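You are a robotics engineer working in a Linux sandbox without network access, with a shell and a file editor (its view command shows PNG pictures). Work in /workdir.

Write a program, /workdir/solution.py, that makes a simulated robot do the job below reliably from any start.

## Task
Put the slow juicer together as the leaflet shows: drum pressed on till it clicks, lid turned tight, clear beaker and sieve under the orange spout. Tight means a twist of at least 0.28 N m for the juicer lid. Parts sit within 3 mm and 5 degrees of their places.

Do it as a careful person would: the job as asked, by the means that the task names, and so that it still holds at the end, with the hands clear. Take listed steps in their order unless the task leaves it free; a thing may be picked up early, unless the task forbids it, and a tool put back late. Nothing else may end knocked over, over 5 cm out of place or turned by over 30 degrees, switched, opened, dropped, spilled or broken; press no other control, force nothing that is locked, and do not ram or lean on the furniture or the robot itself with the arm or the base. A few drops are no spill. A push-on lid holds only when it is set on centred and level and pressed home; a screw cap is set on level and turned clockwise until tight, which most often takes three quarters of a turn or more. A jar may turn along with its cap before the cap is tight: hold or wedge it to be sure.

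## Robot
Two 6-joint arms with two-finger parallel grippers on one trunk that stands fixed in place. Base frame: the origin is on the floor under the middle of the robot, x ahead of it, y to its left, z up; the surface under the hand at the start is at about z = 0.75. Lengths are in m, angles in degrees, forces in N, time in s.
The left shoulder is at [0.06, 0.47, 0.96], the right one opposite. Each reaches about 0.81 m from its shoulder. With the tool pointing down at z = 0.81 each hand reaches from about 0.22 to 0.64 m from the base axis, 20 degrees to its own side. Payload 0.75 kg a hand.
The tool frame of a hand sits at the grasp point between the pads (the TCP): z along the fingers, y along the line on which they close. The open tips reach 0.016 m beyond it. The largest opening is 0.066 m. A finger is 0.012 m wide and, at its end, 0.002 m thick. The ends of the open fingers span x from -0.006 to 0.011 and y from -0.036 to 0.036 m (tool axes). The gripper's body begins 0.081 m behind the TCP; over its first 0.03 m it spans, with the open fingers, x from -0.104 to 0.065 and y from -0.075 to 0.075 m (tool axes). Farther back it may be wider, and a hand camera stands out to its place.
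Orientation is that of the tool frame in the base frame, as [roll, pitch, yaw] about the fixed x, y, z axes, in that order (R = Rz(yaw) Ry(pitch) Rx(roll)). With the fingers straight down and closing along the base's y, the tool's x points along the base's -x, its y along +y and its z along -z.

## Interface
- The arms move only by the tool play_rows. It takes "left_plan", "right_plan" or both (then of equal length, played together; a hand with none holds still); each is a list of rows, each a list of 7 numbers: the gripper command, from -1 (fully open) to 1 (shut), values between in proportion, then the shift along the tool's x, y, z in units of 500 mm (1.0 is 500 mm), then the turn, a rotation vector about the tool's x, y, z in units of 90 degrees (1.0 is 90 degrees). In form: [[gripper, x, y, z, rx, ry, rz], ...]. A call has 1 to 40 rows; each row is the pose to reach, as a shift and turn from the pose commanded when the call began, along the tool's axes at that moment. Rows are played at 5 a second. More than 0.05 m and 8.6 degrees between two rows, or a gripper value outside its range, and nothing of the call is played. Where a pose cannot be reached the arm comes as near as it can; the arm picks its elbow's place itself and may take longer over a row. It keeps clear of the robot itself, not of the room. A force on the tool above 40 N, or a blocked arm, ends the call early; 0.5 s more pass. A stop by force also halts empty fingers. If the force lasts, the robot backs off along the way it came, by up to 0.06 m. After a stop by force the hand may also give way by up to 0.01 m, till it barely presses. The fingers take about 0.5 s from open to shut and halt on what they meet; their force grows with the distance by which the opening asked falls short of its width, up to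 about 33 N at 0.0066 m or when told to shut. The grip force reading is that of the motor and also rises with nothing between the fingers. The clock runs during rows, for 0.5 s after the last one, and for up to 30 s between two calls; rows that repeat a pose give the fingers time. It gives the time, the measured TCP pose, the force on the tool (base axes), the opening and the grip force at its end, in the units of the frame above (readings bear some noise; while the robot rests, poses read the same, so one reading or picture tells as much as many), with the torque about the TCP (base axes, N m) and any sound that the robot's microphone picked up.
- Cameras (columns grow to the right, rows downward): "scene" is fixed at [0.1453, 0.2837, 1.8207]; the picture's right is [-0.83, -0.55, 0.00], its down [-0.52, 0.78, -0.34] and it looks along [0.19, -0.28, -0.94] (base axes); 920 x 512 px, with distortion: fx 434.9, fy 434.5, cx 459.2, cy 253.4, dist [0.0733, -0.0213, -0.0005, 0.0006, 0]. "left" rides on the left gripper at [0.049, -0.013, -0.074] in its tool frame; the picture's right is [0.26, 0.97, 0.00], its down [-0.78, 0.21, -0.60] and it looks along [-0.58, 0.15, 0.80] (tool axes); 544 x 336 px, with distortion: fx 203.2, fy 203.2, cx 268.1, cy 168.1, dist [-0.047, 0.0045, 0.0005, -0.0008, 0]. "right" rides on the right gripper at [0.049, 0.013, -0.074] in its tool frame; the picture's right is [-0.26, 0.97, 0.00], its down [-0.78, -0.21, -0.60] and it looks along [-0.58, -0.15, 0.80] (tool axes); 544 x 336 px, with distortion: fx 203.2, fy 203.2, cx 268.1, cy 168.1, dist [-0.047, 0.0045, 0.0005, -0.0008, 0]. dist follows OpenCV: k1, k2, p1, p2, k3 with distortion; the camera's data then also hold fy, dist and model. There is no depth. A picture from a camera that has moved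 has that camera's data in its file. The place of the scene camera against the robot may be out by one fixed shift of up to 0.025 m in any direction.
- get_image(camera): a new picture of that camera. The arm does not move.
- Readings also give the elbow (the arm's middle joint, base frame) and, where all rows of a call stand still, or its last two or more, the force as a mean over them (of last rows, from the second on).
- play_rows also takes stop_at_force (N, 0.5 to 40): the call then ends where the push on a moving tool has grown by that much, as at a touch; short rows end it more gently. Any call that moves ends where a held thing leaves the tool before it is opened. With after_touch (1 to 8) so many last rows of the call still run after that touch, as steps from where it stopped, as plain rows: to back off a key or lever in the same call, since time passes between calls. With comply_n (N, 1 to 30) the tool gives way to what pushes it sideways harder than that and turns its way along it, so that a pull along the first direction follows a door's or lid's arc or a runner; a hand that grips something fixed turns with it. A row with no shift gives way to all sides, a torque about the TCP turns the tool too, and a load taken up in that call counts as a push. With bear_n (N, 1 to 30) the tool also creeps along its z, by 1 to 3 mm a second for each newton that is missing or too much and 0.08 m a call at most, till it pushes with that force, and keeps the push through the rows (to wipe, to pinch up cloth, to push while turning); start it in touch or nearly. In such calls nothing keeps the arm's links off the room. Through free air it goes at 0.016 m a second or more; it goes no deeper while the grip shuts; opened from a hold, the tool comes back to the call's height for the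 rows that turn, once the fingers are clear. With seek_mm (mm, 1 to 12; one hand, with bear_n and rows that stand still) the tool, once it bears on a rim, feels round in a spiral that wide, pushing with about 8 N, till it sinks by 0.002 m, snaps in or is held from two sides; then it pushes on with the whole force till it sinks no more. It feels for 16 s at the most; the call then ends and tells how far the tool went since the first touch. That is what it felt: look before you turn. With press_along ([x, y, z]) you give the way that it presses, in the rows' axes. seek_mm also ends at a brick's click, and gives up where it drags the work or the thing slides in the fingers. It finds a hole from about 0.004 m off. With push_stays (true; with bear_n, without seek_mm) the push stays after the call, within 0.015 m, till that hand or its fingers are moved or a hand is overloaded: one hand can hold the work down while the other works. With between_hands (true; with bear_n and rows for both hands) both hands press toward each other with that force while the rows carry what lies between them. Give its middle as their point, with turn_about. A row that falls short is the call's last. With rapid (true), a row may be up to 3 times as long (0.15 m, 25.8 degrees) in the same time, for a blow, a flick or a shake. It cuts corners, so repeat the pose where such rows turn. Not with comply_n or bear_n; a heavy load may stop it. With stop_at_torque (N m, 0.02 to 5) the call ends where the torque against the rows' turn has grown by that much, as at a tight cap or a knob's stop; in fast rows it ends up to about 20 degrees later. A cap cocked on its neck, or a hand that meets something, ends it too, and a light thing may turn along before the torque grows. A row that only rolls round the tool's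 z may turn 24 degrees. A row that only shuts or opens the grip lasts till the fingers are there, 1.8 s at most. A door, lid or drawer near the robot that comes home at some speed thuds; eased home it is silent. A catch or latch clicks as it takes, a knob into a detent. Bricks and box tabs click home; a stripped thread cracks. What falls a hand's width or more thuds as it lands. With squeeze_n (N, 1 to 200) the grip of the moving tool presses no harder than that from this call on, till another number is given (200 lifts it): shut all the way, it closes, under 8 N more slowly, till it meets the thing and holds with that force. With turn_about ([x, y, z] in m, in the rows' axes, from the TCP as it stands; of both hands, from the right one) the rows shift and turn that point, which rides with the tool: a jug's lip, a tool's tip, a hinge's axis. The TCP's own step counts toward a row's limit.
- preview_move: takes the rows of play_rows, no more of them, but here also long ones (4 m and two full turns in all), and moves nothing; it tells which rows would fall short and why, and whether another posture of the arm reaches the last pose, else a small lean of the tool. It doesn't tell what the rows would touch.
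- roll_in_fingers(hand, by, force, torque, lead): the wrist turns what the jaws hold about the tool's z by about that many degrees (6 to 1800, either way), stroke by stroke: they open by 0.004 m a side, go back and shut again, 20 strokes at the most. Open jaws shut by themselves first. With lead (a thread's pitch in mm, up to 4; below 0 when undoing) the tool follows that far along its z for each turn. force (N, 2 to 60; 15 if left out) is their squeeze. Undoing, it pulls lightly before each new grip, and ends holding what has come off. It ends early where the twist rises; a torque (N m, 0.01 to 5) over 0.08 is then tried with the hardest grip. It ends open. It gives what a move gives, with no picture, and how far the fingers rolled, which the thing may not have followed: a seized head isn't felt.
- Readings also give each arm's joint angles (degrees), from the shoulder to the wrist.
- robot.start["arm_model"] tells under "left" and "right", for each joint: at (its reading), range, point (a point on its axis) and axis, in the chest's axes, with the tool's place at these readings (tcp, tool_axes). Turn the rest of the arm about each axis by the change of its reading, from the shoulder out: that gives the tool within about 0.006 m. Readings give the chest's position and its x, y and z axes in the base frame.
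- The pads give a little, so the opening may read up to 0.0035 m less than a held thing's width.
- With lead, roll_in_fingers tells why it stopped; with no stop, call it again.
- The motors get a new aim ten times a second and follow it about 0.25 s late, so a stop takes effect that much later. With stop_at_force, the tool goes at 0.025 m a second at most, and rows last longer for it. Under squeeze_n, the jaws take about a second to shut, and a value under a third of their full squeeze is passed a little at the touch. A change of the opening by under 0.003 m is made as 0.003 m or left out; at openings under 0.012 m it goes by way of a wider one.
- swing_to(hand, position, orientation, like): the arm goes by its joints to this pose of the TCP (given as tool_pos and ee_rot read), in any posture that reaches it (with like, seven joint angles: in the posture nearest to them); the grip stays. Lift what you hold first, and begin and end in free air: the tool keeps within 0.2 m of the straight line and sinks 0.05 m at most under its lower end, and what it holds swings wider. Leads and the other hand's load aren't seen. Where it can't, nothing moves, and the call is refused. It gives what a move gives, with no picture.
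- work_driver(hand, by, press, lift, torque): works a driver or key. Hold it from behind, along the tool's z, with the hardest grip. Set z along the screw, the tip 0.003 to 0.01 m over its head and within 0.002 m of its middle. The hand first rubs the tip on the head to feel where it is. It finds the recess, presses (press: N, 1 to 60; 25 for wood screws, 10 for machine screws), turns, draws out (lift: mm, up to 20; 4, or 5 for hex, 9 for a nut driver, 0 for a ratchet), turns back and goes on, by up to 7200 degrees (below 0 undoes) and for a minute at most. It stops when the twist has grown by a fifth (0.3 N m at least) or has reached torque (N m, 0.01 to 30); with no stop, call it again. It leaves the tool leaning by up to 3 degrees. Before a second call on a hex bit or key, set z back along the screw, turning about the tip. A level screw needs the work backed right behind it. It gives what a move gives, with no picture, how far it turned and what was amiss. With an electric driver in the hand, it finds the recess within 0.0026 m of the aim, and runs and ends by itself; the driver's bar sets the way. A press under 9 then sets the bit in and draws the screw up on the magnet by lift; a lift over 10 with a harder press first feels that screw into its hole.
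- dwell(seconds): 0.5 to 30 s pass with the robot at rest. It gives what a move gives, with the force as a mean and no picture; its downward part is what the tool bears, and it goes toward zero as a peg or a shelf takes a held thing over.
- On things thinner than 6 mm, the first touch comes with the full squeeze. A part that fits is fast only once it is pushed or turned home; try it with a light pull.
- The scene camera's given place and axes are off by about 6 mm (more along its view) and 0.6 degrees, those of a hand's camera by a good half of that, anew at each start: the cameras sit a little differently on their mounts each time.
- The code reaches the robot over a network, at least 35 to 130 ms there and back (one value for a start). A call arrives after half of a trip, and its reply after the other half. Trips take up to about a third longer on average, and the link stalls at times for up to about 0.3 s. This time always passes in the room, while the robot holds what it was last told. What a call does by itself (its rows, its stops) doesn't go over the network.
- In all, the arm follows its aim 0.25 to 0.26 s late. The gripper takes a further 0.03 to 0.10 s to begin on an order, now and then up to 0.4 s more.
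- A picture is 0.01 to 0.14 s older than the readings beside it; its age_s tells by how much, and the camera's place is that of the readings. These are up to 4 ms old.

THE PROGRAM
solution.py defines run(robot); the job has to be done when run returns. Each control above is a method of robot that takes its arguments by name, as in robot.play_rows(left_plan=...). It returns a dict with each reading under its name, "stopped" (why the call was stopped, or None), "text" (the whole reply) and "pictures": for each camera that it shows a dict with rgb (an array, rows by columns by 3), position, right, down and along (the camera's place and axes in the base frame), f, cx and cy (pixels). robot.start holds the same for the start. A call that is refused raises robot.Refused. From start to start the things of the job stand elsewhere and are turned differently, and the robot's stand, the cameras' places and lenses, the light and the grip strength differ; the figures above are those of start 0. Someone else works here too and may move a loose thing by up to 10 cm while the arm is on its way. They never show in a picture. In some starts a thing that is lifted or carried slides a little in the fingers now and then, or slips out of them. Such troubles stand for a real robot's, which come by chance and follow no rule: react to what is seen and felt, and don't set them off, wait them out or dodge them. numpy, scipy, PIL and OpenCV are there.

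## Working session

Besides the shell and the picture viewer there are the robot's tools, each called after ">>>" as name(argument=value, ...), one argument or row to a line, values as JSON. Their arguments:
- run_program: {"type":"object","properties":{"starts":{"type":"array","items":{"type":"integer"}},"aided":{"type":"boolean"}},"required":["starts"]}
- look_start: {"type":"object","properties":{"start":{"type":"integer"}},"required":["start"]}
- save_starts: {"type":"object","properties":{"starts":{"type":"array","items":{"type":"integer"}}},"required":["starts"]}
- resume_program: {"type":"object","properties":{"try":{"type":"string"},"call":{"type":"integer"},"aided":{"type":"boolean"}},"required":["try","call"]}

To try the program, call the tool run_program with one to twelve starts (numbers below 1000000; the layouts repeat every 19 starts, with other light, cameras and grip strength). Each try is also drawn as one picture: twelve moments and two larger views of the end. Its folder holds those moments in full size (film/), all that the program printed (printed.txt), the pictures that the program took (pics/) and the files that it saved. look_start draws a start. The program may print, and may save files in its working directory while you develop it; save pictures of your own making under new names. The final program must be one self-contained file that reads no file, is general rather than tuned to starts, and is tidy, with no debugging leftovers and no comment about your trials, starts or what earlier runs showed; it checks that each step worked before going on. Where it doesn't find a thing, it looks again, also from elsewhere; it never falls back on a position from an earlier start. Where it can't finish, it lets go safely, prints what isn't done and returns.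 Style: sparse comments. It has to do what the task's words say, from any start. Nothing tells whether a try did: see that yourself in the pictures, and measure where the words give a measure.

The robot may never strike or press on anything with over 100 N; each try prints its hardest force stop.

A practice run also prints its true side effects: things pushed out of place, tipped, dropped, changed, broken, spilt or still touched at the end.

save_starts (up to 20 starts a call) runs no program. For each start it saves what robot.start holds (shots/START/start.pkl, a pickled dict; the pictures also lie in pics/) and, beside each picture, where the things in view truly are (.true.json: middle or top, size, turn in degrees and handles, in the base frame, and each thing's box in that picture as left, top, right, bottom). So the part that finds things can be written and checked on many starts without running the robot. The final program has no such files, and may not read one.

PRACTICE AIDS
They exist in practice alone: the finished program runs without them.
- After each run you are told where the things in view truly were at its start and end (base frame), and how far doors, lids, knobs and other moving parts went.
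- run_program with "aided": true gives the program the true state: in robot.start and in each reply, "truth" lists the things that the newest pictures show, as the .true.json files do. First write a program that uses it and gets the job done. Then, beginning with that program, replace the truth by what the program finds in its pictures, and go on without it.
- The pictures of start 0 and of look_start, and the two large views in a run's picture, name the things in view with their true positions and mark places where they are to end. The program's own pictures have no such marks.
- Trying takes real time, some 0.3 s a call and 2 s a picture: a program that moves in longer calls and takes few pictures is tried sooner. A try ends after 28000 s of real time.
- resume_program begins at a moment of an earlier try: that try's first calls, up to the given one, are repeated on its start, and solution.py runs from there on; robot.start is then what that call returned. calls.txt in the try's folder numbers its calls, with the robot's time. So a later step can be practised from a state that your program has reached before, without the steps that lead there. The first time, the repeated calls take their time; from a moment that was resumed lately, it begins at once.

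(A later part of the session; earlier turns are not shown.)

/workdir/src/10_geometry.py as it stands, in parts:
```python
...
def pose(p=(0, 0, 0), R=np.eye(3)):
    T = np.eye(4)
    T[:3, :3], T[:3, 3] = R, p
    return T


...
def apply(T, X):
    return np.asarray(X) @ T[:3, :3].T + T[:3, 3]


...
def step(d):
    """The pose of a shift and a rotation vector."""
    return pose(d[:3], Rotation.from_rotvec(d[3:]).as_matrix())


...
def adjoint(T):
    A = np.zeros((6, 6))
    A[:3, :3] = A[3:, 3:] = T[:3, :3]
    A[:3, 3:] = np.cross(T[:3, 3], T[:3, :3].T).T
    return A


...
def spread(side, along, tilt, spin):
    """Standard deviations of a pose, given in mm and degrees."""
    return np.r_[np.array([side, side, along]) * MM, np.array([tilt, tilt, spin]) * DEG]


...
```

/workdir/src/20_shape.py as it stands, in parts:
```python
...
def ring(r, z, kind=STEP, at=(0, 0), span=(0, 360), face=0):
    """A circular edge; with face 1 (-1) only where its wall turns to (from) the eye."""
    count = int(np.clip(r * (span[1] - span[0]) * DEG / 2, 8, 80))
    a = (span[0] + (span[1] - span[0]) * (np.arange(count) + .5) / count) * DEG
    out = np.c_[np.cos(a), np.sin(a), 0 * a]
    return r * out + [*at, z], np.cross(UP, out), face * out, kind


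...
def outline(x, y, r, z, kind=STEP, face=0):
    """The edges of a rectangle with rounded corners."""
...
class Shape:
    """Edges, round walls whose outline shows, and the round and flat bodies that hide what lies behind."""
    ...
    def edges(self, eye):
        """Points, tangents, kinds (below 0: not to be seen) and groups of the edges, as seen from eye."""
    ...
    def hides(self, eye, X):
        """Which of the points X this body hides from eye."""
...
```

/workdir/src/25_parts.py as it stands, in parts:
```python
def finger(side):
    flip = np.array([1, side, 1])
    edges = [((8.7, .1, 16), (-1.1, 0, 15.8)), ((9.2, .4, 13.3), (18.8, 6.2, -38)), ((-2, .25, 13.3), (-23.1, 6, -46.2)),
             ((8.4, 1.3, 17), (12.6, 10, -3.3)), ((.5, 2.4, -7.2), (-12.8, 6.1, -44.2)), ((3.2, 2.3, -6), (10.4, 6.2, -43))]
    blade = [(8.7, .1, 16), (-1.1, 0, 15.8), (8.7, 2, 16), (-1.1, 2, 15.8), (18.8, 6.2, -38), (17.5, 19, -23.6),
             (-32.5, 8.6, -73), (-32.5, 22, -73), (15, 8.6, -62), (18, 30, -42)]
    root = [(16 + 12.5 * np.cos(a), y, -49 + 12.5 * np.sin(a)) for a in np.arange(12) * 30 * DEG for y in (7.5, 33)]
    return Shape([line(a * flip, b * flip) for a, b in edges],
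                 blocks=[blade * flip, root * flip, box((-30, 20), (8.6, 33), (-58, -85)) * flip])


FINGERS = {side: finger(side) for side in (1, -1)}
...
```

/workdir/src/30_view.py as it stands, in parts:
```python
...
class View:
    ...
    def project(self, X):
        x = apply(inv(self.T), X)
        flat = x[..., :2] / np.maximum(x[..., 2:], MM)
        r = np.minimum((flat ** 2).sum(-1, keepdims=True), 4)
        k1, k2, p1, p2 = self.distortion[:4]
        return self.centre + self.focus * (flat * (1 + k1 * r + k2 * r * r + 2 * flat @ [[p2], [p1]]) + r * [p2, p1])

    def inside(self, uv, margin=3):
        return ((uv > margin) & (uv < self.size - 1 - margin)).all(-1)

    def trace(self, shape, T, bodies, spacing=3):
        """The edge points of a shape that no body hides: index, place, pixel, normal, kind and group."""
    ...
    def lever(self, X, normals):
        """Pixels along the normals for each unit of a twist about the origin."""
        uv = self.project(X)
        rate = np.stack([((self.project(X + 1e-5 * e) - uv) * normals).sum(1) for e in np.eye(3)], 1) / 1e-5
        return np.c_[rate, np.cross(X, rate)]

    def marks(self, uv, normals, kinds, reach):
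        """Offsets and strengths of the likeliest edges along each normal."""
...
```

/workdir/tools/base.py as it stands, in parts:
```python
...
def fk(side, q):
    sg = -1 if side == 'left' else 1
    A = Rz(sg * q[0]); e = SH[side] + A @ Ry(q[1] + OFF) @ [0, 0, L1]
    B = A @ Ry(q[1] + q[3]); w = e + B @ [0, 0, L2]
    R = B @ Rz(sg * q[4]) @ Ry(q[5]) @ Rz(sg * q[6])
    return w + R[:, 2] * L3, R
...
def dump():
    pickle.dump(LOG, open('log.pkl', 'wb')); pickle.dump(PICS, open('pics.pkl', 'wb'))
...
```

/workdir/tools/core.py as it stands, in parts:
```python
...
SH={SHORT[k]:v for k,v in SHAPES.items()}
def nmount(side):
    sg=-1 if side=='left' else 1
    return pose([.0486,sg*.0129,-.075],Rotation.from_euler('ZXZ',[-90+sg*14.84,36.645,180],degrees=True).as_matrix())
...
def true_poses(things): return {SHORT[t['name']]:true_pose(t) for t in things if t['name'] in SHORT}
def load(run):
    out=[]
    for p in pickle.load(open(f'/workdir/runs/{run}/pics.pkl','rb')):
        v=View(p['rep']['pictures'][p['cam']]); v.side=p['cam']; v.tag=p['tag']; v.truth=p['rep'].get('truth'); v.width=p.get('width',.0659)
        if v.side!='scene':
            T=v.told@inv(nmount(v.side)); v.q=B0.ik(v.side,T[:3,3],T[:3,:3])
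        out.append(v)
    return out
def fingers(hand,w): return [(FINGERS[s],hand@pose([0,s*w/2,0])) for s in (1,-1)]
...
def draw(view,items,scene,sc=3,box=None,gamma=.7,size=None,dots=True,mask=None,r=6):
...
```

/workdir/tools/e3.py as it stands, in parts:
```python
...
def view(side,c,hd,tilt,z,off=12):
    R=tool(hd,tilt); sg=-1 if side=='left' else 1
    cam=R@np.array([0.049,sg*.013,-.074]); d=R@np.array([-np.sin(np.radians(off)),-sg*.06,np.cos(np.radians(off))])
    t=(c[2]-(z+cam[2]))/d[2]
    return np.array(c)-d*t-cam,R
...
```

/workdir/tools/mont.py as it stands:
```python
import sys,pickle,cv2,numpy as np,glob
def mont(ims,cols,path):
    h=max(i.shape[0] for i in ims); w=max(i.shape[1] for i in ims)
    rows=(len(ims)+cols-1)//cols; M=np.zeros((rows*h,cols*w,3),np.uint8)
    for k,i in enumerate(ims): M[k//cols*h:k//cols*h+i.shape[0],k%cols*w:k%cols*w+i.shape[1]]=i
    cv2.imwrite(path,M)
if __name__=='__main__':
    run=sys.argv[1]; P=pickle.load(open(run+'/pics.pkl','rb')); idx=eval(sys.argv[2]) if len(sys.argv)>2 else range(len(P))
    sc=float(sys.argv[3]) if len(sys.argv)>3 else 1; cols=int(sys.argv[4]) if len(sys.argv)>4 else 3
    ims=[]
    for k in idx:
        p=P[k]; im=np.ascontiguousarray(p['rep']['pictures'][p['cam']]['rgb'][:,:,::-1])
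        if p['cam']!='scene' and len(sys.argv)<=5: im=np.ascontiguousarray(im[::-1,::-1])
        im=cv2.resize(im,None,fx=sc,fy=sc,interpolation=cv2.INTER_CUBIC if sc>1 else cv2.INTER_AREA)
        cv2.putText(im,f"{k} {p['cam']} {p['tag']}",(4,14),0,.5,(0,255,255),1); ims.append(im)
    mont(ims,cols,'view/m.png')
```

View /workdir/view/a.png

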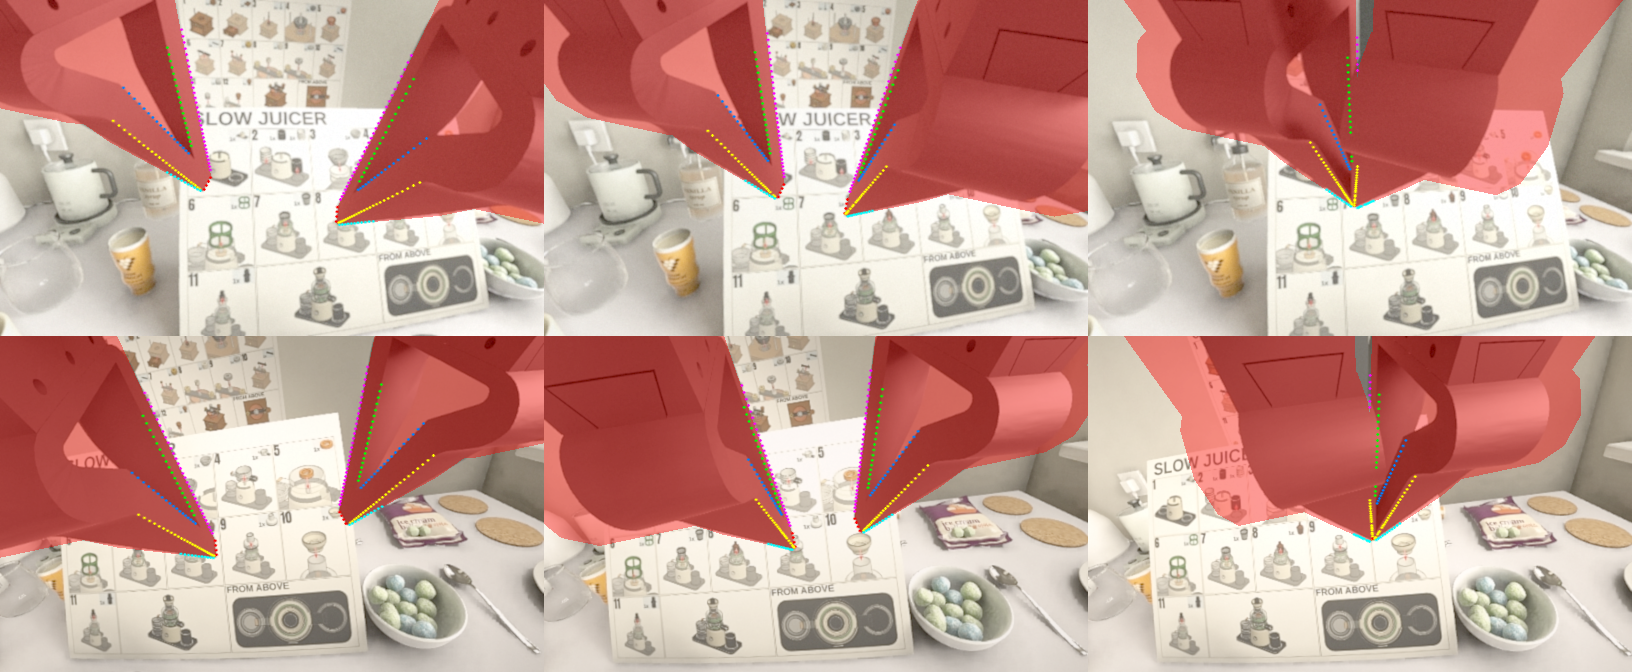

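```bash
cd /workdir/src && sed -i 's/(18, 30, -42)\]/(18, 26, -42)]/; s/(16 + 12.5 \* np.cos(a), y, -49 + 12.5 \* np.sin(a))/(15.5 + 12.5 * np.cos(a), y, -49.5 + 12.5 * np.sin(a))/; s/for y in (7.5, 33)/for y in (7.5, 28.5)/; s/(8.6, 33), (-58, -85)/(8.6, 28), (-58, -85)/' 25_parts.py && cat > 40_belief.py <<'EOF'


# ---------------------------------------------------------------- what is known, and how well

class Frame:
    """A pose T in its parent's axes, whose error is a block of the belief's covariance."""

    def __init__(self, belief, T, sigma, parent=None, shape=None):
        self.T, self.parent, self.shape = T, parent, shape
        self.columns = belief.add(self, sigma)

    def world(self):
        return self.parent.world() @ self.T if self.parent else self.T

    def sway(self, size):
        """The twist of this frame about the origin for each unit of error."""
        J = self.parent.sway(size) if self.parent else np.zeros((6, size))
        J[:, self.columns] += adjoint(self.world())
        return J

    def correct(self, error):
        self.T = self.T @ step(error)


class Belief:
    """A Kalman filter over all frames, fed with the edges in pictures."""
    MODEL_ERROR = spread(.15, .15, .1, .1)

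    def __init__(self):
        self.frames, self.P = [], np.zeros((0, 0))
        self.random = np.random.default_rng(0)

    def add(self, frame, sigma):
        columns = slice(len(self.P), len(self.P) + len(sigma))
        self.P = np.pad(self.P, (0, len(sigma)))
        self.P[columns, columns] = np.diag(np.square(sigma))
        self.frames.append(frame)
        return columns

    def loosen(self, frame, sigma, keep=1.0):
        self.P[frame.columns] *= keep
        self.P[:, frame.columns] *= keep
        self.P[frame.columns, frame.columns] += np.diag(np.square(sigma))

    def put(self, frame, T, sigma, parent=None):
        frame.T, frame.parent = T, parent
        self.loosen(frame, sigma, 0)

    def relative(self, frame, other):
        """The error of a frame against another, in its own axes, for each unit of error."""
        size = len(self.P)
        return adjoint(inv(frame.world())) @ (frame.sway(size) - (other.sway(size) if other else 0))

    def attach(self, frame, parent):
        A = np.eye(len(self.P))
        A[frame.columns] = self.relative(frame, parent)
        self.P = A @ self.P @ A.T
        frame.T, frame.parent = inv(parent.world()) @ frame.world() if parent else frame.world(), parent

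    def doubt(self, frame, other):
        H = self.relative(frame, other)
        return np.sqrt(np.diag(H @ self.P @ H.T))

    def bodies(self):
        return [(f.shape, f.world()) for f in self.frames if f.shape and f.T is not None]

    def fit(self, view, camera, things, least=0.0):
        """Aligns the things' edges with the picture. Gives each thing's count of edge points and the
        share of them that was found; learns nothing if the first thing's share is under least."""
        size, before = len(self.P), [f.T for f in self.frames]
        values, vectors = np.linalg.eigh(self.P)
        root = vectors * np.sqrt(np.maximum(values, 0))
        _, gains, ways = np.linalg.svd(np.vstack([self.relative(t, camera) for t in things]) @ root, full_matrices=False)
        basis = root @ ways[gains > 2e-6].T
        rank = basis.shape[1]
        z = np.zeros(rank + 6 * len(things))
        for stage in range(4):
            view.T, bodies = camera.world(), self.bodies()
            traces = [view.trace(t.shape, t.world(), bodies) for t in things]
            owner = np.concatenate([np.full(len(trace[0]), k) for k, trace in enumerate(traces)])
            _, X, uv, normals, kinds, groups = (np.concatenate(column) for column in zip(*traces))
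            if (owner == 0).sum() < 12:
                found = np.zeros(len(owner))
                break
            levers, D = view.lever(X, normals), np.zeros((len(X), len(z)))
            for k, thing in enumerate(things):
                own = levers[owner == k] @ adjoint(thing.world())
                D[owner == k, :rank] = own @ self.relative(thing, camera) @ basis
                D[owner == k, rank + 6 * k:rank + 6 * k + 6] = own * self.MODEL_ERROR
            width = np.percentile(norm(D, axis=1), 90) / (1, 4, np.inf, np.inf)[stage]
            places, strengths = view.marks(uv, normals, kinds, int(np.clip(3 * width + 3, 3, 60)))
            places += (D[:, :rank] @ z[:rank])[:, None]
            z, found = self.align(D, places, strengths, z, width, (1, .25, 0, 0)[stage])
            member = np.unique(1000 * owner + groups)[:, None] == 1000 * owner + groups
            sums, weight = member @ (D * found[:, None]) * 2, 2 * member @ found + 1 / .25 ** 2
            information = np.eye(len(z)) + 2 * (D.T * found) @ D - (sums.T / weight) @ sums
            seen = nearest(places, strengths, D @ z, 1.0)[0]
            if stage > 1:
                z = np.linalg.solve(information, 2 * D.T @ (found * seen) - (sums.T / weight) @ (2 * member @ (found * seen)))
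            for frame, T in zip(self.frames, before):
                frame.T = T
                if T is not None:
                    frame.correct((basis @ z[:rank])[frame.columns])
        result = [(int((owner == k).sum()), found[owner == k].sum() / max(1, (owner == k).sum())) for k in range(len(things))]
        if result[0][1] > least:
            self.P = self.P - basis @ (np.eye(rank) - np.linalg.inv(information)[:rank, :rank]) @ basis.T
        else:
            for frame, T in zip(self.frames, before):
                frame.T = T
        view.T = camera.world()
        return result

    def align(self, D, places, strengths, start, width, scatter):
        """The errors, in standard deviations, that put most edge points on marks; tried from many starts."""
        Z = start[None]
        if scatter and width > .7:
            Z = start + scatter * self.random.normal(size=(1200, len(start))) * self.random.uniform(.3, 1.4, (1200, 1))
            few = self.random.permutation(len(D))[:150]
            scores = nearest(places[few], strengths[few], Z @ D[few].T, max(1.2, width / 4))[1].sum(1)
            Z = np.vstack([start, Z[np.argsort(-scores)[:24]]])
        for blur in np.geomspace(max(1.2, width / 4), .9, 8):
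            seen, found = nearest(places, strengths, Z @ D.T, blur)
            weighted = D.T * found[:, None] / blur ** 2
            Z = np.linalg.solve(np.eye(len(start)) + weighted @ D, weighted @ seen[..., None])[..., 0]
        found = nearest(places, strengths, Z @ D.T, 1.0)[1]
        best = np.argmax(found.sum(1) - (Z ** 2).sum(1) / 2)
        return Z[best], found[best]


def nearest(places, strengths, expected, blur):
    """For each edge point the mark that best fits the expected offset, and how well."""
    fits = strengths * np.exp(-.5 * ((places - expected[..., None]) / blur) ** 2)
    best = fits.argmax(-1)
    return places[np.arange(len(places)), best], np.take_along_axis(fits, best[..., None], -1)[..., 0]
EOF
cd ../tools && cat > b1.py <<'EOF'
from core import *
M=np.load('mounts2.npy'); V=load('004_start8')
W=true_poses(json.load(open('/workdir/shots/8/pics/000_scene.true.json'))['things'])
W.update(true_poses(json.load(open('/workdir/shots/8/pics/000_left.true.json'))['things']))
for v in V: W.update(true_poses(v.truth))
W['drum']=pose([.388,.383,.754],W['drum'][:3,:3])
OFF={'left':[1.84,0.72,0,-1.34,-4.93,1.95,-3.93],'right':[-0.42,-0.15,0,-0.72,2.12,1.72,-1.56]}
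def cmount(side):
    m=M[16+(side=='right')]; T=nmount(side)
    return pose(T[:3,3]+m[:3]/1000,Rotation.from_rotvec(np.radians(m[3:])).as_matrix()@T[:3,:3])
def fitcam(v,W,SH,T0,sig):
    b=Belief(); cam=Frame(b,T0,sig)
    fs=[Frame(b,inv(cmount(v.side))@pose([0,s*v.width/2,0]),np.zeros(6),cam,FINGERS[s]) for s in (1,-1)]
    th={n:Frame(b,T,spread(.3,.1,.01,.3),None,SH[n]) for n,T in W.items()}
    v.T=T0; vis=[(len(v.trace(t.shape,t.T,b.bodies())[0]),n) for n,t in th.items() if norm(t.T[:3,3]-T0[:3,3])<.45]
    vis=[n for c,n in sorted(vis,reverse=True) if c>15]
    r=b.fit(v,cam,[th[n] for n in vis]); return cam.T,dict(zip(vis,r)),b.doubt(cam,None)
if __name__=='__main__':
    import time
    C=[]
    for k,v in enumerate(V):
        t=time.time(); T0=pose(*B0.fk(v.side,v.q+OFF[v.side]))@cmount(v.side)
        T,r,d=fitcam(v,W,SH,T0,spread(3,3,.8,.8)); C.append(T); g=gap(T0,T)
        print(k,v.tag,(g[:3]*1000).round(1),(g[3:]/DEG).round(1),{n:(c,round(float(s),2)) for n,(c,s) in r.items()},round(time.time()-t,2))
    pickle.dump((C,W),open('b1.pkl','wb'))
    ims=[]
    for k in (1,4,7,13,16,19,22,26,28,35,38,40):
        v=V[k]; v.T=C[k]; it=[(SH[n],T) for n,T in W.items()]; ims.append(draw(v,it,it+fingers(C[k]@inv(cmount(v.side)),v.width),1,r=4))
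    mont(ims,3,'/workdir/view/a.png')
EOF
python3 b1.py | cut -c1-230
```

```text
0 clear [-1.6 -2.6  1.3] [-0.7  0.1 -0.1] {'clear': (398, 0.41), 'drum': (261, 0.56), 'sieve': (107, 0.77), 'ltray': (104, 0.61), 'seal': (100, 0.85)} 0.36
1 clear [-0.6 -4.7  1.2] [-1.1 -0.1  0.4] {'clear': (455, 0.53), 'drum': (212, 0.58), 'sieve': (120, 0.77), 'seal': (103, 0.89), 'ltray': (86, 0.64)} 0.32
2 clear [-3.  -2.8  2.9] [-0.2  0.6  0.8] {'clear': (454, 0.51), 'drum': (163, 0.52), 'ltray': (122, 0.53), 'sieve': (98, 0.83), 'cage': (69, 0.78), 'seal': (35, 0.76)} 0.34
3 sieve [-0.3 -0.7  2.3] [-0.4  0.4  0.1] {'clear': (231, 0.49), 'drum': (191, 0.55), 'sieve': (152, 0.78), 'cage': (143, 0.84), 'base': (136, 0.57), 'ltray': (116, 0.63), 'seal': (19, 0.89)} 0.42
4 sieve [-0.4 -4.4  1.6] [-0.8  0.4  0.7] {'clear': (247, 0.51), 'drum': (179, 0.56), 'sieve': (149, 0.82), 'ltray': (109, 0.52), 'cage': (100, 0.75), 'seal': (74, 0.79)} 0.31
5 sieve [-1.2 -3.3  2.2] [-0.1  0.5  0.6] {'drum': (159, 0.51), 'sieve': (143, 0.79), 'ltray': (86, 0.63), 'seal': (72, 0.88), 'clear': (43, 0.57), 'cage': (25, 0.79)} 0.24
6 seal [ 0.8 -0.3  1.6] [-0.3 -0.1  0.4] {'drum': (272, 0.51), 'base': (256, 0.64), 'ltray': (106, 0.52), 'cage': (105, 0.54), 'seal': (74, 0.96), 'sieve': (63, 0.7)} 0.32
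7 seal [ 1.3 -3.1  1. ] [-0.2  0.1  0.5] {'base': (324, 0.66), 'drum': (158, 0.51), 'seal': (112, 0.86), 'sieve': (82, 0.83), 'ltray': (76, 0.61), 'cage': (86, 0.69)} 0.31
8 seal [ 0.7 -1.9 -0.4] [ 0.3  0.3 -0.2] {'cage': (111, 0.75), 'seal': (107, 0.89), 'base': (101, 0.61), 'ltray': (75, 0.67), 'sieve': (52, 0.82)} 0.21
9 drum [-0.2  0.2  0.8] [-0.3  0.1 -0.2] {'drum': (227, 0.64), 'ltray': (48, 0.63), 'cage': (28, 0.88)} 0.1
10 drum [ 0.5 -3.8  0. ] [-1.2  0.1  0.1] {'drum': (267, 0.59), 'ltray': (57, 0.59), 'cage': (40, 0.88), 'base': (16, 0.48)} 0.13
11 drum [ 1.2 -2.7 -0. ] [-0.4 -0.1  0.4] {'drum': (263, 0.56), 'clear': (148, 0.43), 'ltray': (71, 0.44)} 0.13
12 cage [1.5 0.6 1.9] [-0.4  0.   0.1] {'cage': (151, 0.73), 'base': (153, 0.49), 'drum': (76, 0.5), 'ltray': (62, 0.57)} 0.18
13 cage [ 1.6 -1.4  2.2] [-0.1  0.4  0.1] {'base': (191, 0.59), 'cage': (160, 0.73), 'ltray': (56, 0.68), 'drum': (17, 0.66)} 0.14
14 cage [ 2.1 -1.5  1.9] [ 0.1 -0.3  0.6] {'drum': (256, 0.48), 'base': (226, 0.57), 'cage': (159, 0.63), 'ltray': (74, 0.4)} 0.21
15 ringL [0.1 1.4 1.4] [0.1 0.4 0.2] {'base': (373, 0.61)} 0.08
16 ringL [-0.4  0.4 -2.6] [0.2 0.6 0.5] {'base': (396, 0.59), 'cage': (59, 0.81)} 0.11
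17 ringL [-3.1 -3.4 -1.9] [-0.   0.6  1.2] {'base': (461, 0.61), 'lid': (120, 0.66), 'cage': (119, 0.61), 'ltray': (30, 0.62)} 0.21
18 base [2.2 2.  3.3] [0.3 0.6 0.2] {'base': (384, 0.57), 'rtray': (37, 0.44), 'lid': (35, 0.75)} 0.14
19 base [ 4.3  2.7 -1.1] [0.7 0.6 0.2] {'base': (391, 0.55), 'cone': (85, 0.81), 'rtray': (75, 0.39), 'lid': (69, 0.55)} 0.22
20 base [0.9 3.  0.6] [0.9 0.5 0.9] {'base': (386, 0.58), 'lid': (74, 0.6), 'strainer': (33, 0.74), 'rtray': (42, 0.29)} 0.21
21 pusher [-1.6  2.1  2.6] [0.8 0.7 0.9] {'strainer': (140, 0.79), 'black': (140, 0.78), 'cone': (111, 0.82), 'rtray': (105, 0.62), 'pusher': (42, 0.67), 'auger': (26, 0.83)} 0.26
22 pusher [-0.7  0.7  2.4] [ 0.6 -0.4  1. ] {'cone': (143, 0.87), 'black': (147, 0.77), 'strainer': (97, 0.66), 'rtray': (82, 0.57), 'pusher': (53, 0.72), 'auger': (25, 0.78), 'lid': (16, 0.84)} 0.3
23 pusher [-2.5  0.3  0.1] [-0.2 -0.8  0.6] {'black': (195, 0.76), 'cone': (97, 0.81), 'rtray': (94, 0.5), 'lid': (78, 0.7), 'strainer': (67, 0.74), 'pusher': (32, 0.71)} 0.25
24 cone [-2.   1.3  2.2] [0.5 0.7 0.7] {'black': (209, 0.78), 'base': (184, 0.6), 'cone': (155, 0.92), 'lid': (142, 0.48), 'rtray': (102, 0.51), 'pusher': (49, 0.57), 'strainer': (49, 0.79)} 0.39
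25 cone [-2.   1.7  2.3] [ 0.9 -0.3  1.3] {'black': (149, 0.78), 'cone': (148, 0.89), 'lid': (105, 0.67), 'rtray': (99, 0.44), 'strainer': (58, 0.6), 'pusher': (56, 0.59)} 0.26
26 cone [-4.1 -0.8  0. ] [-0.5 -0.4  0.7] {'cone': (140, 0.87), 'strainer': (139, 0.68), 'lid': (88, 0.67), 'rtray': (81, 0.43), 'auger': (15, 0.77)} 0.2
27 auger [-3.2  0.5  1.9] [0.3 0.8 0.6] {'base': (321, 0.61), 'strainer': (121, 0.87), 'cone': (95, 0.88), 'rtray': (79, 0.69), 'lid': (74, 0.64), 'black': (25, 0.37), 'auger': (23, 0.63)} 0.34
28 auger [-4.1  0.3  0.9] [0.3 0.3 1.1] {'base': (349, 0.66), 'strainer': (104, 0.76), 'lid': (89, 0.61), 'cone': (84, 0.87), 'rtray': (68, 0.48), 'auger': (24, 0.78)} 0.28
29 auger [-3.9 -1.3 -0.2] [-0.7 -0.3  0.4] {'base': (263, 0.51), 'lid': (141, 0.47), 'rtray': (72, 0.35), 'auger': (23, 0.82)} 0.18
30 black [-1.3  0.6  3.7] [0.2 0.6 0.4] {'black': (159, 0.9), 'strainer': (129, 0.74), 'lid': (66, 0.47), 'rtray': (64, 0.52)} 0.14
31 black [-2.5  0.3  3.4] [ 0.8 -0.3  0.7] {'black': (220, 0.71), 'strainer': (121, 0.71), 'rtray': (43, 0.35), 'lid': (34, 0.57)} 0.14
32 black [-3.6 -1.5 -0.3] [-0.3 -0.7  0.7] {'black': (206, 0.71), 'cone': (121, 0.79), 'rtray': (70, 0.47), 'strainer': (61, 0.6), 'lid': (24, 0.65), 'auger': (19, 0.8)} 0.25
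33 strainer [-3.4  2.6  3.9] [1.  1.1 0.6] {'black': (221, 0.84), 'strainer': (160, 0.81), 'lid': (100, 0.58), 'rtray': (62, 0.56)} 0.18
34 strainer [-2.9  0.7  3.2] [ 0.8 -0.2  1. ] {'black': (230, 0.81), 'strainer': (158, 0.78), 'base': (140, 0.49), 'lid': (116, 0.55), 'rtray': (44, 0.34)} 0.26
35 strainer [-4.7 -2.3  0.1] [-0.6 -0.4  0.8] {'strainer': (154, 0.69), 'lid': (75, 0.62), 'rtray': (74, 0.39), 'cone': (68, 0.85), 'black': (32, 0.92), 'auger': (22, 0.78)} 0.22
36 lid [-3.1 -0.1  3.4] [0.2 0.8 0.5] {'base': (173, 0.6), 'lid': (145, 0.54), 'strainer': (98, 0.82), 'rtray': (74, 0.68)} 0.18
37 lid [-5.6 -0.6  2.7] [0.4 0.1 1. ] {'base': (141, 0.71), 'lid': (146, 0.5), 'strainer': (89, 0.81), 'rtray': (51, 0.29)} 0.16
38 lid [-0.9  0.9  3.9] [ 1.3 -0.8  0.1] {'base': (187, 0.59), 'lid': (142, 0.44), 'black': (110, 0.83), 'strainer': (82, 0.91), 'rtray': (55, 0.47), 'cone': (58, 0.82)} 0.26
39 ringR [-1.4  1.9 -1.8] [ 0.3 -0.1  0.6] {'base': (409, 0.62), 'rtray': (24, 0.62)} 0.09
40 ringR [-2.8  1.9 -1.7] [ 0.4 -0.6  0.7] {'base': (375, 0.67), 'lid': (113, 0.49), 'rtray': (38, 0.45)} 0.14
41 ringR [-3.6  0.7  2.6] [ 1.  -0.8  0.4] {'base': (439, 0.61), 'lid': (122, 0.49), 'cage': (65, 0.71), 'strainer': (78, 0.76), 'rtray': (44, 0.42)} 0.29
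42 base [-6.3  2.9  1.3] [0.8 0.5 0.9] {'base': (498, 0.62), 'seal': (83, 0.86), 'cage': (55, 0.61), 'ltray': (37, 0.75)} 0.23
43 base [-4.8  2.   3.7] [ 1.  -0.5  1.1] {'base': (393, 0.54), 'cage': (102, 0.7), 'seal': (32, 0.91)} 0.14
44 base [0.1 0.3 1.9] [ 0.5 -1.4  0.2] {'base': (482, 0.49), 'cage': (53, 0.61), 'ltray': (24, 0.58)} 0.14
```

View /workdir/view/a.png

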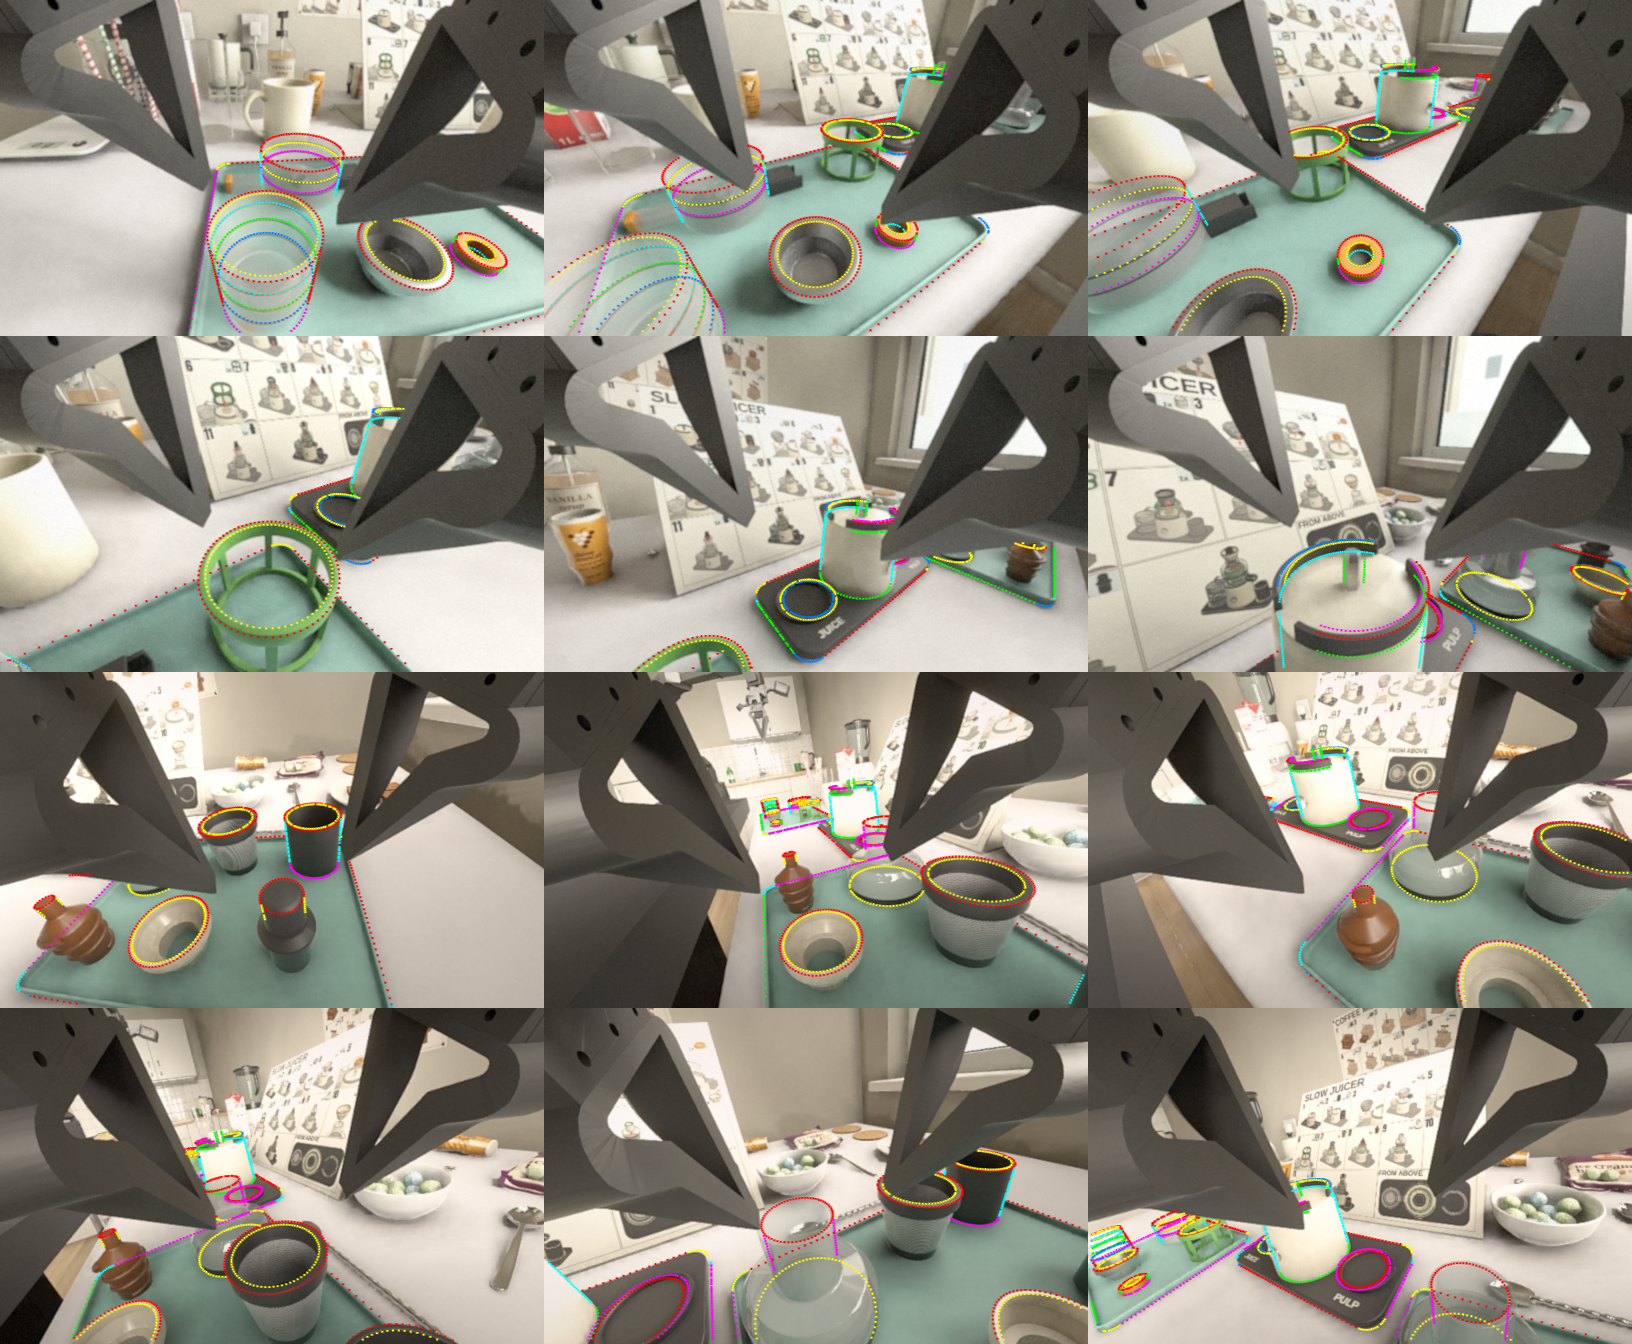

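```bash
cd /workdir/tools && cat > bundle.py <<'EOF'
"""geometry bundle: numbers written as <name=value> in a template are tuned"""
from core import *
import re, core
def parse(txt):
    vals={}; cnt=[0]
    def sub(m):
        name,val=m.group(1),m.group(2)
        if not name: name=f'_{cnt[0]}'; cnt[0]+=1
        if val: vals[name]=float(val[1:])
        return f'v["{name}"]'
    return re.sub(r'<([A-Za-z]\w*)?(=-?[\d.]+)?>',sub,txt),vals
class Model:
    def __init__(s,txt):
        s.txt=txt; src,s.v=parse(txt); s.code=compile(src,'m','eval'); s.names=list(s.v); s.v0=dict(s.v)
    def shape(s,name=None,d=0):
        v=dict(s.v)
        if name: v[name]+=d
        return eval(s.code,{**vars(core),'v':v})
    def text(s,plain=False):
        cnt=[0]
        def sub(m):
            name=m.group(1); key=name
            if not name: key=f'_{cnt[0]}'; cnt[0]+=1
            val=('%.1f'%s.v[key]).rstrip('0').rstrip('.') or '0'
            if val=='-0': val='0'
            return val if plain else f'<{name or ""}={val}>' if m.group(2) else f'<{name}>'
        return re.sub(r'<([A-Za-z]\w*)?(=-?[\d.]+)?>',sub,s.txt)
def read(path='/workdir/tools/models.txt'):
    return {m.group(1):Model(m.group(2).strip()) for m in re.finditer(r'^(\w+) = (.*?)(?=^\w+ = |\Z)',open(path).read(),re.S|re.M)}
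def write(Ms,path='/workdir/tools/models.txt'):
    open(path,'w').write(''.join(f'{n} = {m.text()}\n' for n,m in Ms.items()))
    src=open('/workdir/src/25_parts.py').read(); head=src[:src.index('TRAY = ')]
    open('/workdir/src/25_parts.py','w').write(head+''.join(f'{n} = {m.text(True)}\n' for n,m in Ms.items()))
def mname(n): return 'TRAY' if 'tray' in n else n.upper()
class Var:
    def __init__(s,T,sig): s.T=s.T0=T; s.sig=np.maximum(sig,1e-7)
def bundle(obs,Ms,stages=((5,2),(4,1.2),(3,.8)),gsig=1.0,far=.42,free=None):
    """obs: list of (view, camVar, {name: Var}, extra occluders in camera axes)"""
    vs=[]
    for v,c,th,ex in obs:
        for x in [c,*th.values()]:
            if not any(x is y for y in vs): x.k=6*len(vs); vs.append(x)
    N=6*len(vs); G={}
    for n,m in Ms.items():
        if free is None or n in free: G[n]=N; N+=len(m.names)
    for reach,sg in stages:
        S={n:m.shape() for n,m in Ms.items()}; dS={}
        for n in G:
            dS[n]=[]
            for p in Ms[n].names:
                for e in (.01,-.01):
                    s=Ms[n].shape(p,e)
                    if len(s.points)==len(S[n].points) and len(s.walls)==len(S[n].walls): break
                dS[n].append((s,e))
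        blocks=[]
        for v,c,th,ex in obs:
            v.T=c.T; bodies=[(S[mname(n)],t.T) for n,t in th.items()]+[(s,c.T@T) for s,T in ex]
            for n,t in th.items():
                if norm(t.T[:3,3]-c.T[:3,3])>far: continue
                mn=mname(n); i,X,uv,nn,K,Gr=v.trace(S[mn],t.T,bodies)
                if len(i)<8: continue
                L=v.lever(X,nn); cols=list(range(c.k,c.k+6))+list(range(t.k,t.k+6)); J=[-L@adjoint(c.T),L@adjoint(t.T)]
                if mn in G and Ms[mn].names:
                    eye=apply(inv(t.T),c.T[:3,3]); P0=S[mn].edges(eye)[0][i]
                    J.append(np.stack([(((s.edges(eye)[0][i]-P0)@t.T[:3,:3].T)*L[:,:3]).sum(1)/e for s,e in dS[mn]],1)); cols+=list(range(G[mn],G[mn]+len(dS[mn])))
                blocks.append((np.array(cols),np.hstack(J),*v.marks(uv,nn,K,reach),mn,Gr))
        x0=np.zeros(N); pr=np.zeros(N)
        for x in vs: x0[x.k:x.k+6]=gap(x.T0,x.T); pr[x.k:x.k+6]=1/x.sig**2
        for n,k in G.items(): m=Ms[n]; x0[k:k+len(m.names)]=[m.v[p]-m.v0[p] for p in m.names]; pr[k:k+len(m.names)]=1/gsig**2
        d=np.zeros(N)
        for it in range(8):
            H=np.diag(pr); b=-pr*x0; stat={}
            for cols,J,at,w,mn,Gr in blocks:
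                a,ww=nearest(at,w,J@d[cols],sg); H[np.ix_(cols,cols)]+=(J.T*ww)@J; b[cols]+=(J.T*ww)@a
                if it==7:
                    for g in np.unique(Gr): s=stat.setdefault(mn,{}).setdefault(int(g),[0,0]); s[0]+=(Gr==g).sum(); s[1]+=ww[Gr==g].sum()
            d=np.linalg.solve(H,b)
        for x in vs: x.T=x.T@step(d[x.k:x.k+6])
        for n,k in G.items():
            for j,p in enumerate(Ms[n].names): Ms[n].v[p]+=d[k+j]
    for n,s in stat.items(): print(n,round(sum(x[1] for x in s.values())/sum(x[0] for x in s.values()),2),' '.join(f'{g}:{x[1]/x[0]:.2f}' for g,x in sorted(s.items())))
def profile(obs,name,R,Z,Ms,far=.25,res=.25):
    """(r,z) map of ring edge evidence"""
    r,z=np.meshgrid(np.arange(0,R,res)*MM,np.arange(Z+4,-4,-res)*MM); acc=np.zeros(r.shape); cnt=np.zeros(r.shape)+1e-6
    S={n:m.shape() for n,m in Ms.items()}
    for v,c,th,ex in obs:
        if name not in th or norm(th[name].T[:3,3]+[0,0,Z*MM/2]-c.T[:3,3])>far: continue
        v.T=c.T; T=th[name].T; im=v.image; gx=cv2.Sobel(im,-1,1,0)/8; gy=cv2.Sobel(im,-1,0,1)/8
        bodies=[(S[mname(n)],t.T) for n,t in th.items() if n!=name]+[(s,c.T@T_) for s,T_ in ex]
        for a in np.arange(0,360,7.5)*DEG:
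            X=apply(T,np.stack([r*np.cos(a),r*np.sin(a),z],-1)); uv=v.project(X); t=v.project(X+T[:3,:3]@[-np.sin(a),np.cos(a),0]*1e-4)-uv; t/=norm(t,axis=-1,keepdims=True)
            ok=v.inside(uv); Xs=X[::12,::12].reshape(-1,3); hid=np.zeros(len(Xs),bool)
            for s,P in bodies: hid|=s.hides(apply(inv(P),c.T[:3,3]),apply(inv(P),Xs))
            ok&=~cv2.resize(hid.reshape(X[::12,::12].shape[:2]).astype(np.uint8),r.shape[::-1],interpolation=0).astype(bool)
            m=uv.astype(np.float32); X_,Y_,I=(cv2.remap(g,m,None,1) for g in (gx,gy,im))
            e=(norm(X_*t[...,1:]-Y_*t[...,:1],axis=-1)-1.5*norm(X_*t[...,:1]+Y_*t[...,1:],axis=-1)).clip(0)/(25+I[...,0].clip(0))**.7
            acc+=ok*e/(e+.15); cnt+=ok
    m=acc/cnt; m=(m-m.min())/(m.max()-m.min()); im=cv2.applyColorMap((255*m**1.3).astype(np.uint8),cv2.COLORMAP_INFERNO); k=1.6
    im=cv2.resize(im,None,fx=k,fy=k); px=lambda rr,zz:(int(rr/res*k),int((Z+4-zz)/res*k))
    for rr in range(0,R,5):
        for zz in range(0,Z+4,5): cv2.circle(im,px(rr,zz),1 if rr%10 or zz%10 else 2,(255,255,0),-1)
    for zz in range(0,Z+4,10): cv2.putText(im,str(zz),px(1,zz),0,.4,(255,255,255))
    cv2.putText(im,name,px(10,Z+1),0,.5,(255,255,255)); return im
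EOF
cat > models.txt <<'EOF'
TRAY = Shape(outline(<a=105>, <b=150>, <r=15>, <=11.5>, TEAL, -1) + outline(<c=104>, <d=149>, <r>, <=1>, TEAL, 1))
BASE = Shape(outline(<a=60>, <b=135>, <r=20>, <=11>, face=-1) + outline(<a>, <b>, <r>, <=1>, face=1)
             + [ring(<=52>, <=11>, face=1)]
             + [ring(r, z, span=s) for r, z in ((<=48>, <=112>), (<=44>, <=112>), (<=48>, <=100>)) for s in ((-65, 65), (115, 245))]
             + [ring(r, <=15>, at=(0, y)) for r in (<=30.5>, <=34>) for y in (<y=87>, -<y>)],
             [(<=52>, 14, <=48.5>, 97), (<s=6.5>, 104, <s>, 124)], [[(52, 11), (48, 100), (0, 100)]])
CLEAR = Shape([ring(29.5, 64), ring(<=27>, 64), ring(<=29.5>, 0, face=1)] + [ring(<=29.5>, z, ORANGE) for z in (<=54>, <=39>, <=24>)], [(<=29.5>, 3, <=29.5>, 61)])
BLACK = Shape([ring(<=29.5>, <h=64>), ring(<=27>, <h>), ring(<=29.5>, 0)], [(<=29.5>, 3, <=29.5>, 61)], [[(0, 3), (27, 3), (27, 63), (29, 63), (29, 0)]])
SIEVE = Shape([ring(<=29.5>, <=30.5>), ring(<=24.5>, <=31>)], [], [[(0, 2), (17, 2), (25, 30), (29, 30), (18, 0)]])
SEAL = Shape([ring(<a=17>, <h=10>), ring(<b=10>, <h>), ring(<a>, 0), ring(<b>, 0)], [(<a>, 1, <a>, 9)], [[(10.5, 0), (10.5, 9.5), (16.5, 9.5), (16.5, 0)]])
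DRUM = Shape([ring(<=43>, <=50>), ring(<r=43>, <=38>, DARK), ring(<r>, <=26>, DARK)], [(<=43>, 3, <=43>, 47)])
CAGE = Shape([ring(<=37.5>, <=55>), ring(<=34>, <=55>)], [], [[(34.5, 47), (34.5, 54), (37, 54), (37, 47)]])
STRAINER = Shape([ring(<=33>, <=65>), ring(<=28.5>, <=65>)], [], [[(20, 0), (29, 55), (29, 64), (32.5, 64), (32.5, 55), (30, 55), (22, 0)]])
AUGER = Shape([ring(<=6.5>, <=69>)], [(<=6.5>, 58, <=6.5>, 67)], [[(0, 68), (6, 68), (6, 56), (20, 45), (14, 0)]])
LID = Shape([ring(<=21>, <=84>), ring(<=46>, <=0>)], [(<=21>, 50, <=21>, 80)])
CONE = Shape([ring(<=31>, <=34>), ring(<=28.5>, <=34>)], [], [[(15, 0), (15, 12), (29, 26), (29, 33), (30.5, 33), (30.5, 26), (17, 12), (17, 0)]])
PUSHER = Shape([ring(<=13.5>, <=71>)], [(<=13.5>, 52, <=13.5>, 68)], [[(0, 71), (13, 71), (13, 50), (19.5, 44), (15, 42), (15, 0)]])
EOF
cat > b2.py <<'EOF'
from bundle import *
import b1
def getobs():
    C,W=pickle.load(open('b1.pkl','rb')); T0=b1.W
    th={n:Var(T0[n],spread(.35,.01,.001,.35) if n!='drum' else spread(2,.01,.001,.35)) for n in W}
    for n in W: th[n].T=W[n]
    return [(v,Var(c,spread(3,3,1,1)),th,fingers(inv(b1.cmount(v.side)),v.width)) for v,c in zip(b1.V,C)]
def save(obs): pickle.dump(([o[1].T for o in obs],{n:t.T for n,t in obs[0][2].items()}),open('b1.pkl','wb'))
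if __name__=='__main__':
    obs=getobs(); Ms=read()
    bundle(obs,Ms,stages=((6,3),(5,2),(4,1.2),(3,.8)),gsig=1.5); write(Ms); save(obs)
    print(open('models.txt').read())
    print({n:(gap(t.T0,t.T)[:2]*1000).round(1).tolist() for n,t in obs[0][2].items()})
    mont([profile(obs,n,52,88,Ms,.27) for n in 'clear black sieve drum cage strainer auger lid cone pusher'.split()],5,'/workdir/view/a.png')
EOF
time python3 b2.py
```

```text
CLEAR 0.57 0:0.51 1:0.50 2:0.58 3:0.66 4:0.64 5:0.48 6:0.63
SIEVE 0.79 0:0.76 1:0.84
SEAL 0.85 0:0.91 1:0.93 2:0.77 3:0.60 4:0.83
DRUM 0.65 0:0.51 1:0.77 2:0.70 3:0.55
TRAY 0.51 0:0.44 1:0.41 2:0.44 3:0.66 4:0.68 5:0.44 6:0.63 7:0.56 9:0.45 10:0.36 11:0.73 12:0.69 13:0.74 14:0.60 15:0.62
CAGE 0.7 0:0.70 1:0.70
BASE 0.71 0:0.93 1:0.83 2:0.85 3:0.94 4:0.93 5:0.76 6:0.66 7:0.92 9:0.59 10:0.49 11:0.79 12:0.95 13:0.85 14:0.81 15:0.84 16:0.82 17:0.69 18:0.69 19:0.62 20:0.63 21:0.41 22:0.68 23:0.65 24:0.65 25:0.65 26:0.65 27:0.75 28:0.59
LID 0.57 0:0.54 1:0.56 2:0.64
STRAINER 0.76 0:0.81 1:0.72
BLACK 0.79 0:0.80 1:0.75 2:0.83 3:0.81
AUGER 0.79 0:0.71 1:0.97
CONE 0.85 0:0.88 1:0.83
PUSHER 0.55 0:0.45 1:0.80
TRAY = Shape(outline(<a=105.4>, <b=150.5>, <r=13.5>, <=9.9>, TEAL, -1) + outline(<c=104.7>, <d=150>, <r>, <=2.4>, TEAL, 1))
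BASE = Shape(outline(<a=59.3>, <b=134.5>, <r=22.4>, <=11.2>, face=-1) + outline(<a>, <b>, <r>, <=2.3>, face=1)
             + [ring(<=53.9>, <=12>, face=1)]
             + [ring(r, z, span=s) for r, z in ((<=47.6>, <=109.9>), (<=44.8>, <=110.1>), (<=47.5>, <=99.8>)) for s in ((-65, 65), (115, 245))]
             + [ring(r, <=16.1>, at=(0, y)) for r in (<=32.1>, <=32.1>) for y in (<y=92.3>, -<y>)],
             [(<=54.2>, 14, <=49.6>, 97), (<s=5.7>, 104, <s>, 124)], [[(52, 11), (48, 100), (0, 100)]])
CLEAR = Shape([ring(29.5, 64), ring(<=27.4>, 64), ring(<=29.1>, 0, face=1)] + [ring(<=29.6>, z, ORANGE) for z in (<=52.8>, <=36.9>, <=20.9>)], [(<=29.5>, 3, <=29.7>, 61)])
BLACK = Shape([ring(<=29.3>, <h=63.3>), ring(<=27.1>, <h>), ring(<=28.8>, 0)], [(<=28.9>, 3, <=29.4>, 61)], [[(0, 3), (27, 3), (27, 63), (29, 63), (29, 0)]])
SIEVE = Shape([ring(<=29.3>, <=30.9>), ring(<=24.9>, <=30.9>)], [], [[(0, 2), (17, 2), (25, 30), (29, 30), (18, 0)]])
SEAL = Shape([ring(<a=17>, <h=9.5>), ring(<b=10.1>, <h>), ring(<a>, 0), ring(<b>, 0)], [(<a>, 1, <a>, 9)], [[(10.5, 0), (10.5, 9.5), (16.5, 9.5), (16.5, 0)]])
DRUM = Shape([ring(<=42.5>, <=50.2>), ring(<r=43.1>, <=36.9>, DARK), ring(<r>, <=22.9>, DARK)], [(<=42.8>, 3, <=42.9>, 47)])
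CAGE = Shape([ring(<=37.4>, <=54.8>), ring(<=34.7>, <=54.9>)], [], [[(34.5, 47), (34.5, 54), (37, 54), (37, 47)]])
STRAINER = Shape([ring(<=32.9>, <=64.2>), ring(<=28.9>, <=64.3>)], [], [[(20, 0), (29, 55), (29, 64), (32.5, 64), (32.5, 55), (30, 55), (22, 0)]])
AUGER = Shape([ring(<=6.8>, <=67.3>)], [(<=6.8>, 58, <=6.9>, 67)], [[(0, 68), (6, 68), (6, 56), (20, 45), (14, 0)]])
LID = Shape([ring(<=21.7>, <=84.4>), ring(<=47.4>, <=0.6>)], [(<=22.7>, 50, <=23>, 80)])
CONE = Shape([ring(<=31.1>, <=33.4>), ring(<=28.9>, <=33.3>)], [], [[(15, 0), (15, 12), (29, 26), (29, 33), (30.5, 33), (30.5, 26), (17, 12), (17, 0)]])
PUSHER = Shape([ring(<=13.8>, <=68.9>)], [(<=14.1>, 52, <=13.7>, 68)], [[(0, 71), (13, 71), (13, 50), (19.5, 44), (15, 42), (15, 0)]])

{'base': [-0.4, 0.1], 'cage': [-0.1, -0.3], 'clear': [0.2, 0.3], 'sieve': [0.2, -0.1], 'seal': [-0.1, -0.4], 'strainer': [0.2, -0.3], 'black': [0.2, -0.2], 'auger': [-0.1, 0.3], 'cone': [-0.1, -0.2], 'pusher': [-0.0, 0.1], 'drum': [-0.2, -0.2], 'lid': [-0.1, -0.1], 'rtray': [0.0, 0.2], 'ltray': [-0.3, 0.9]}
real	4m3.948s
user	3m58.852s
sys	0m4.192s
```

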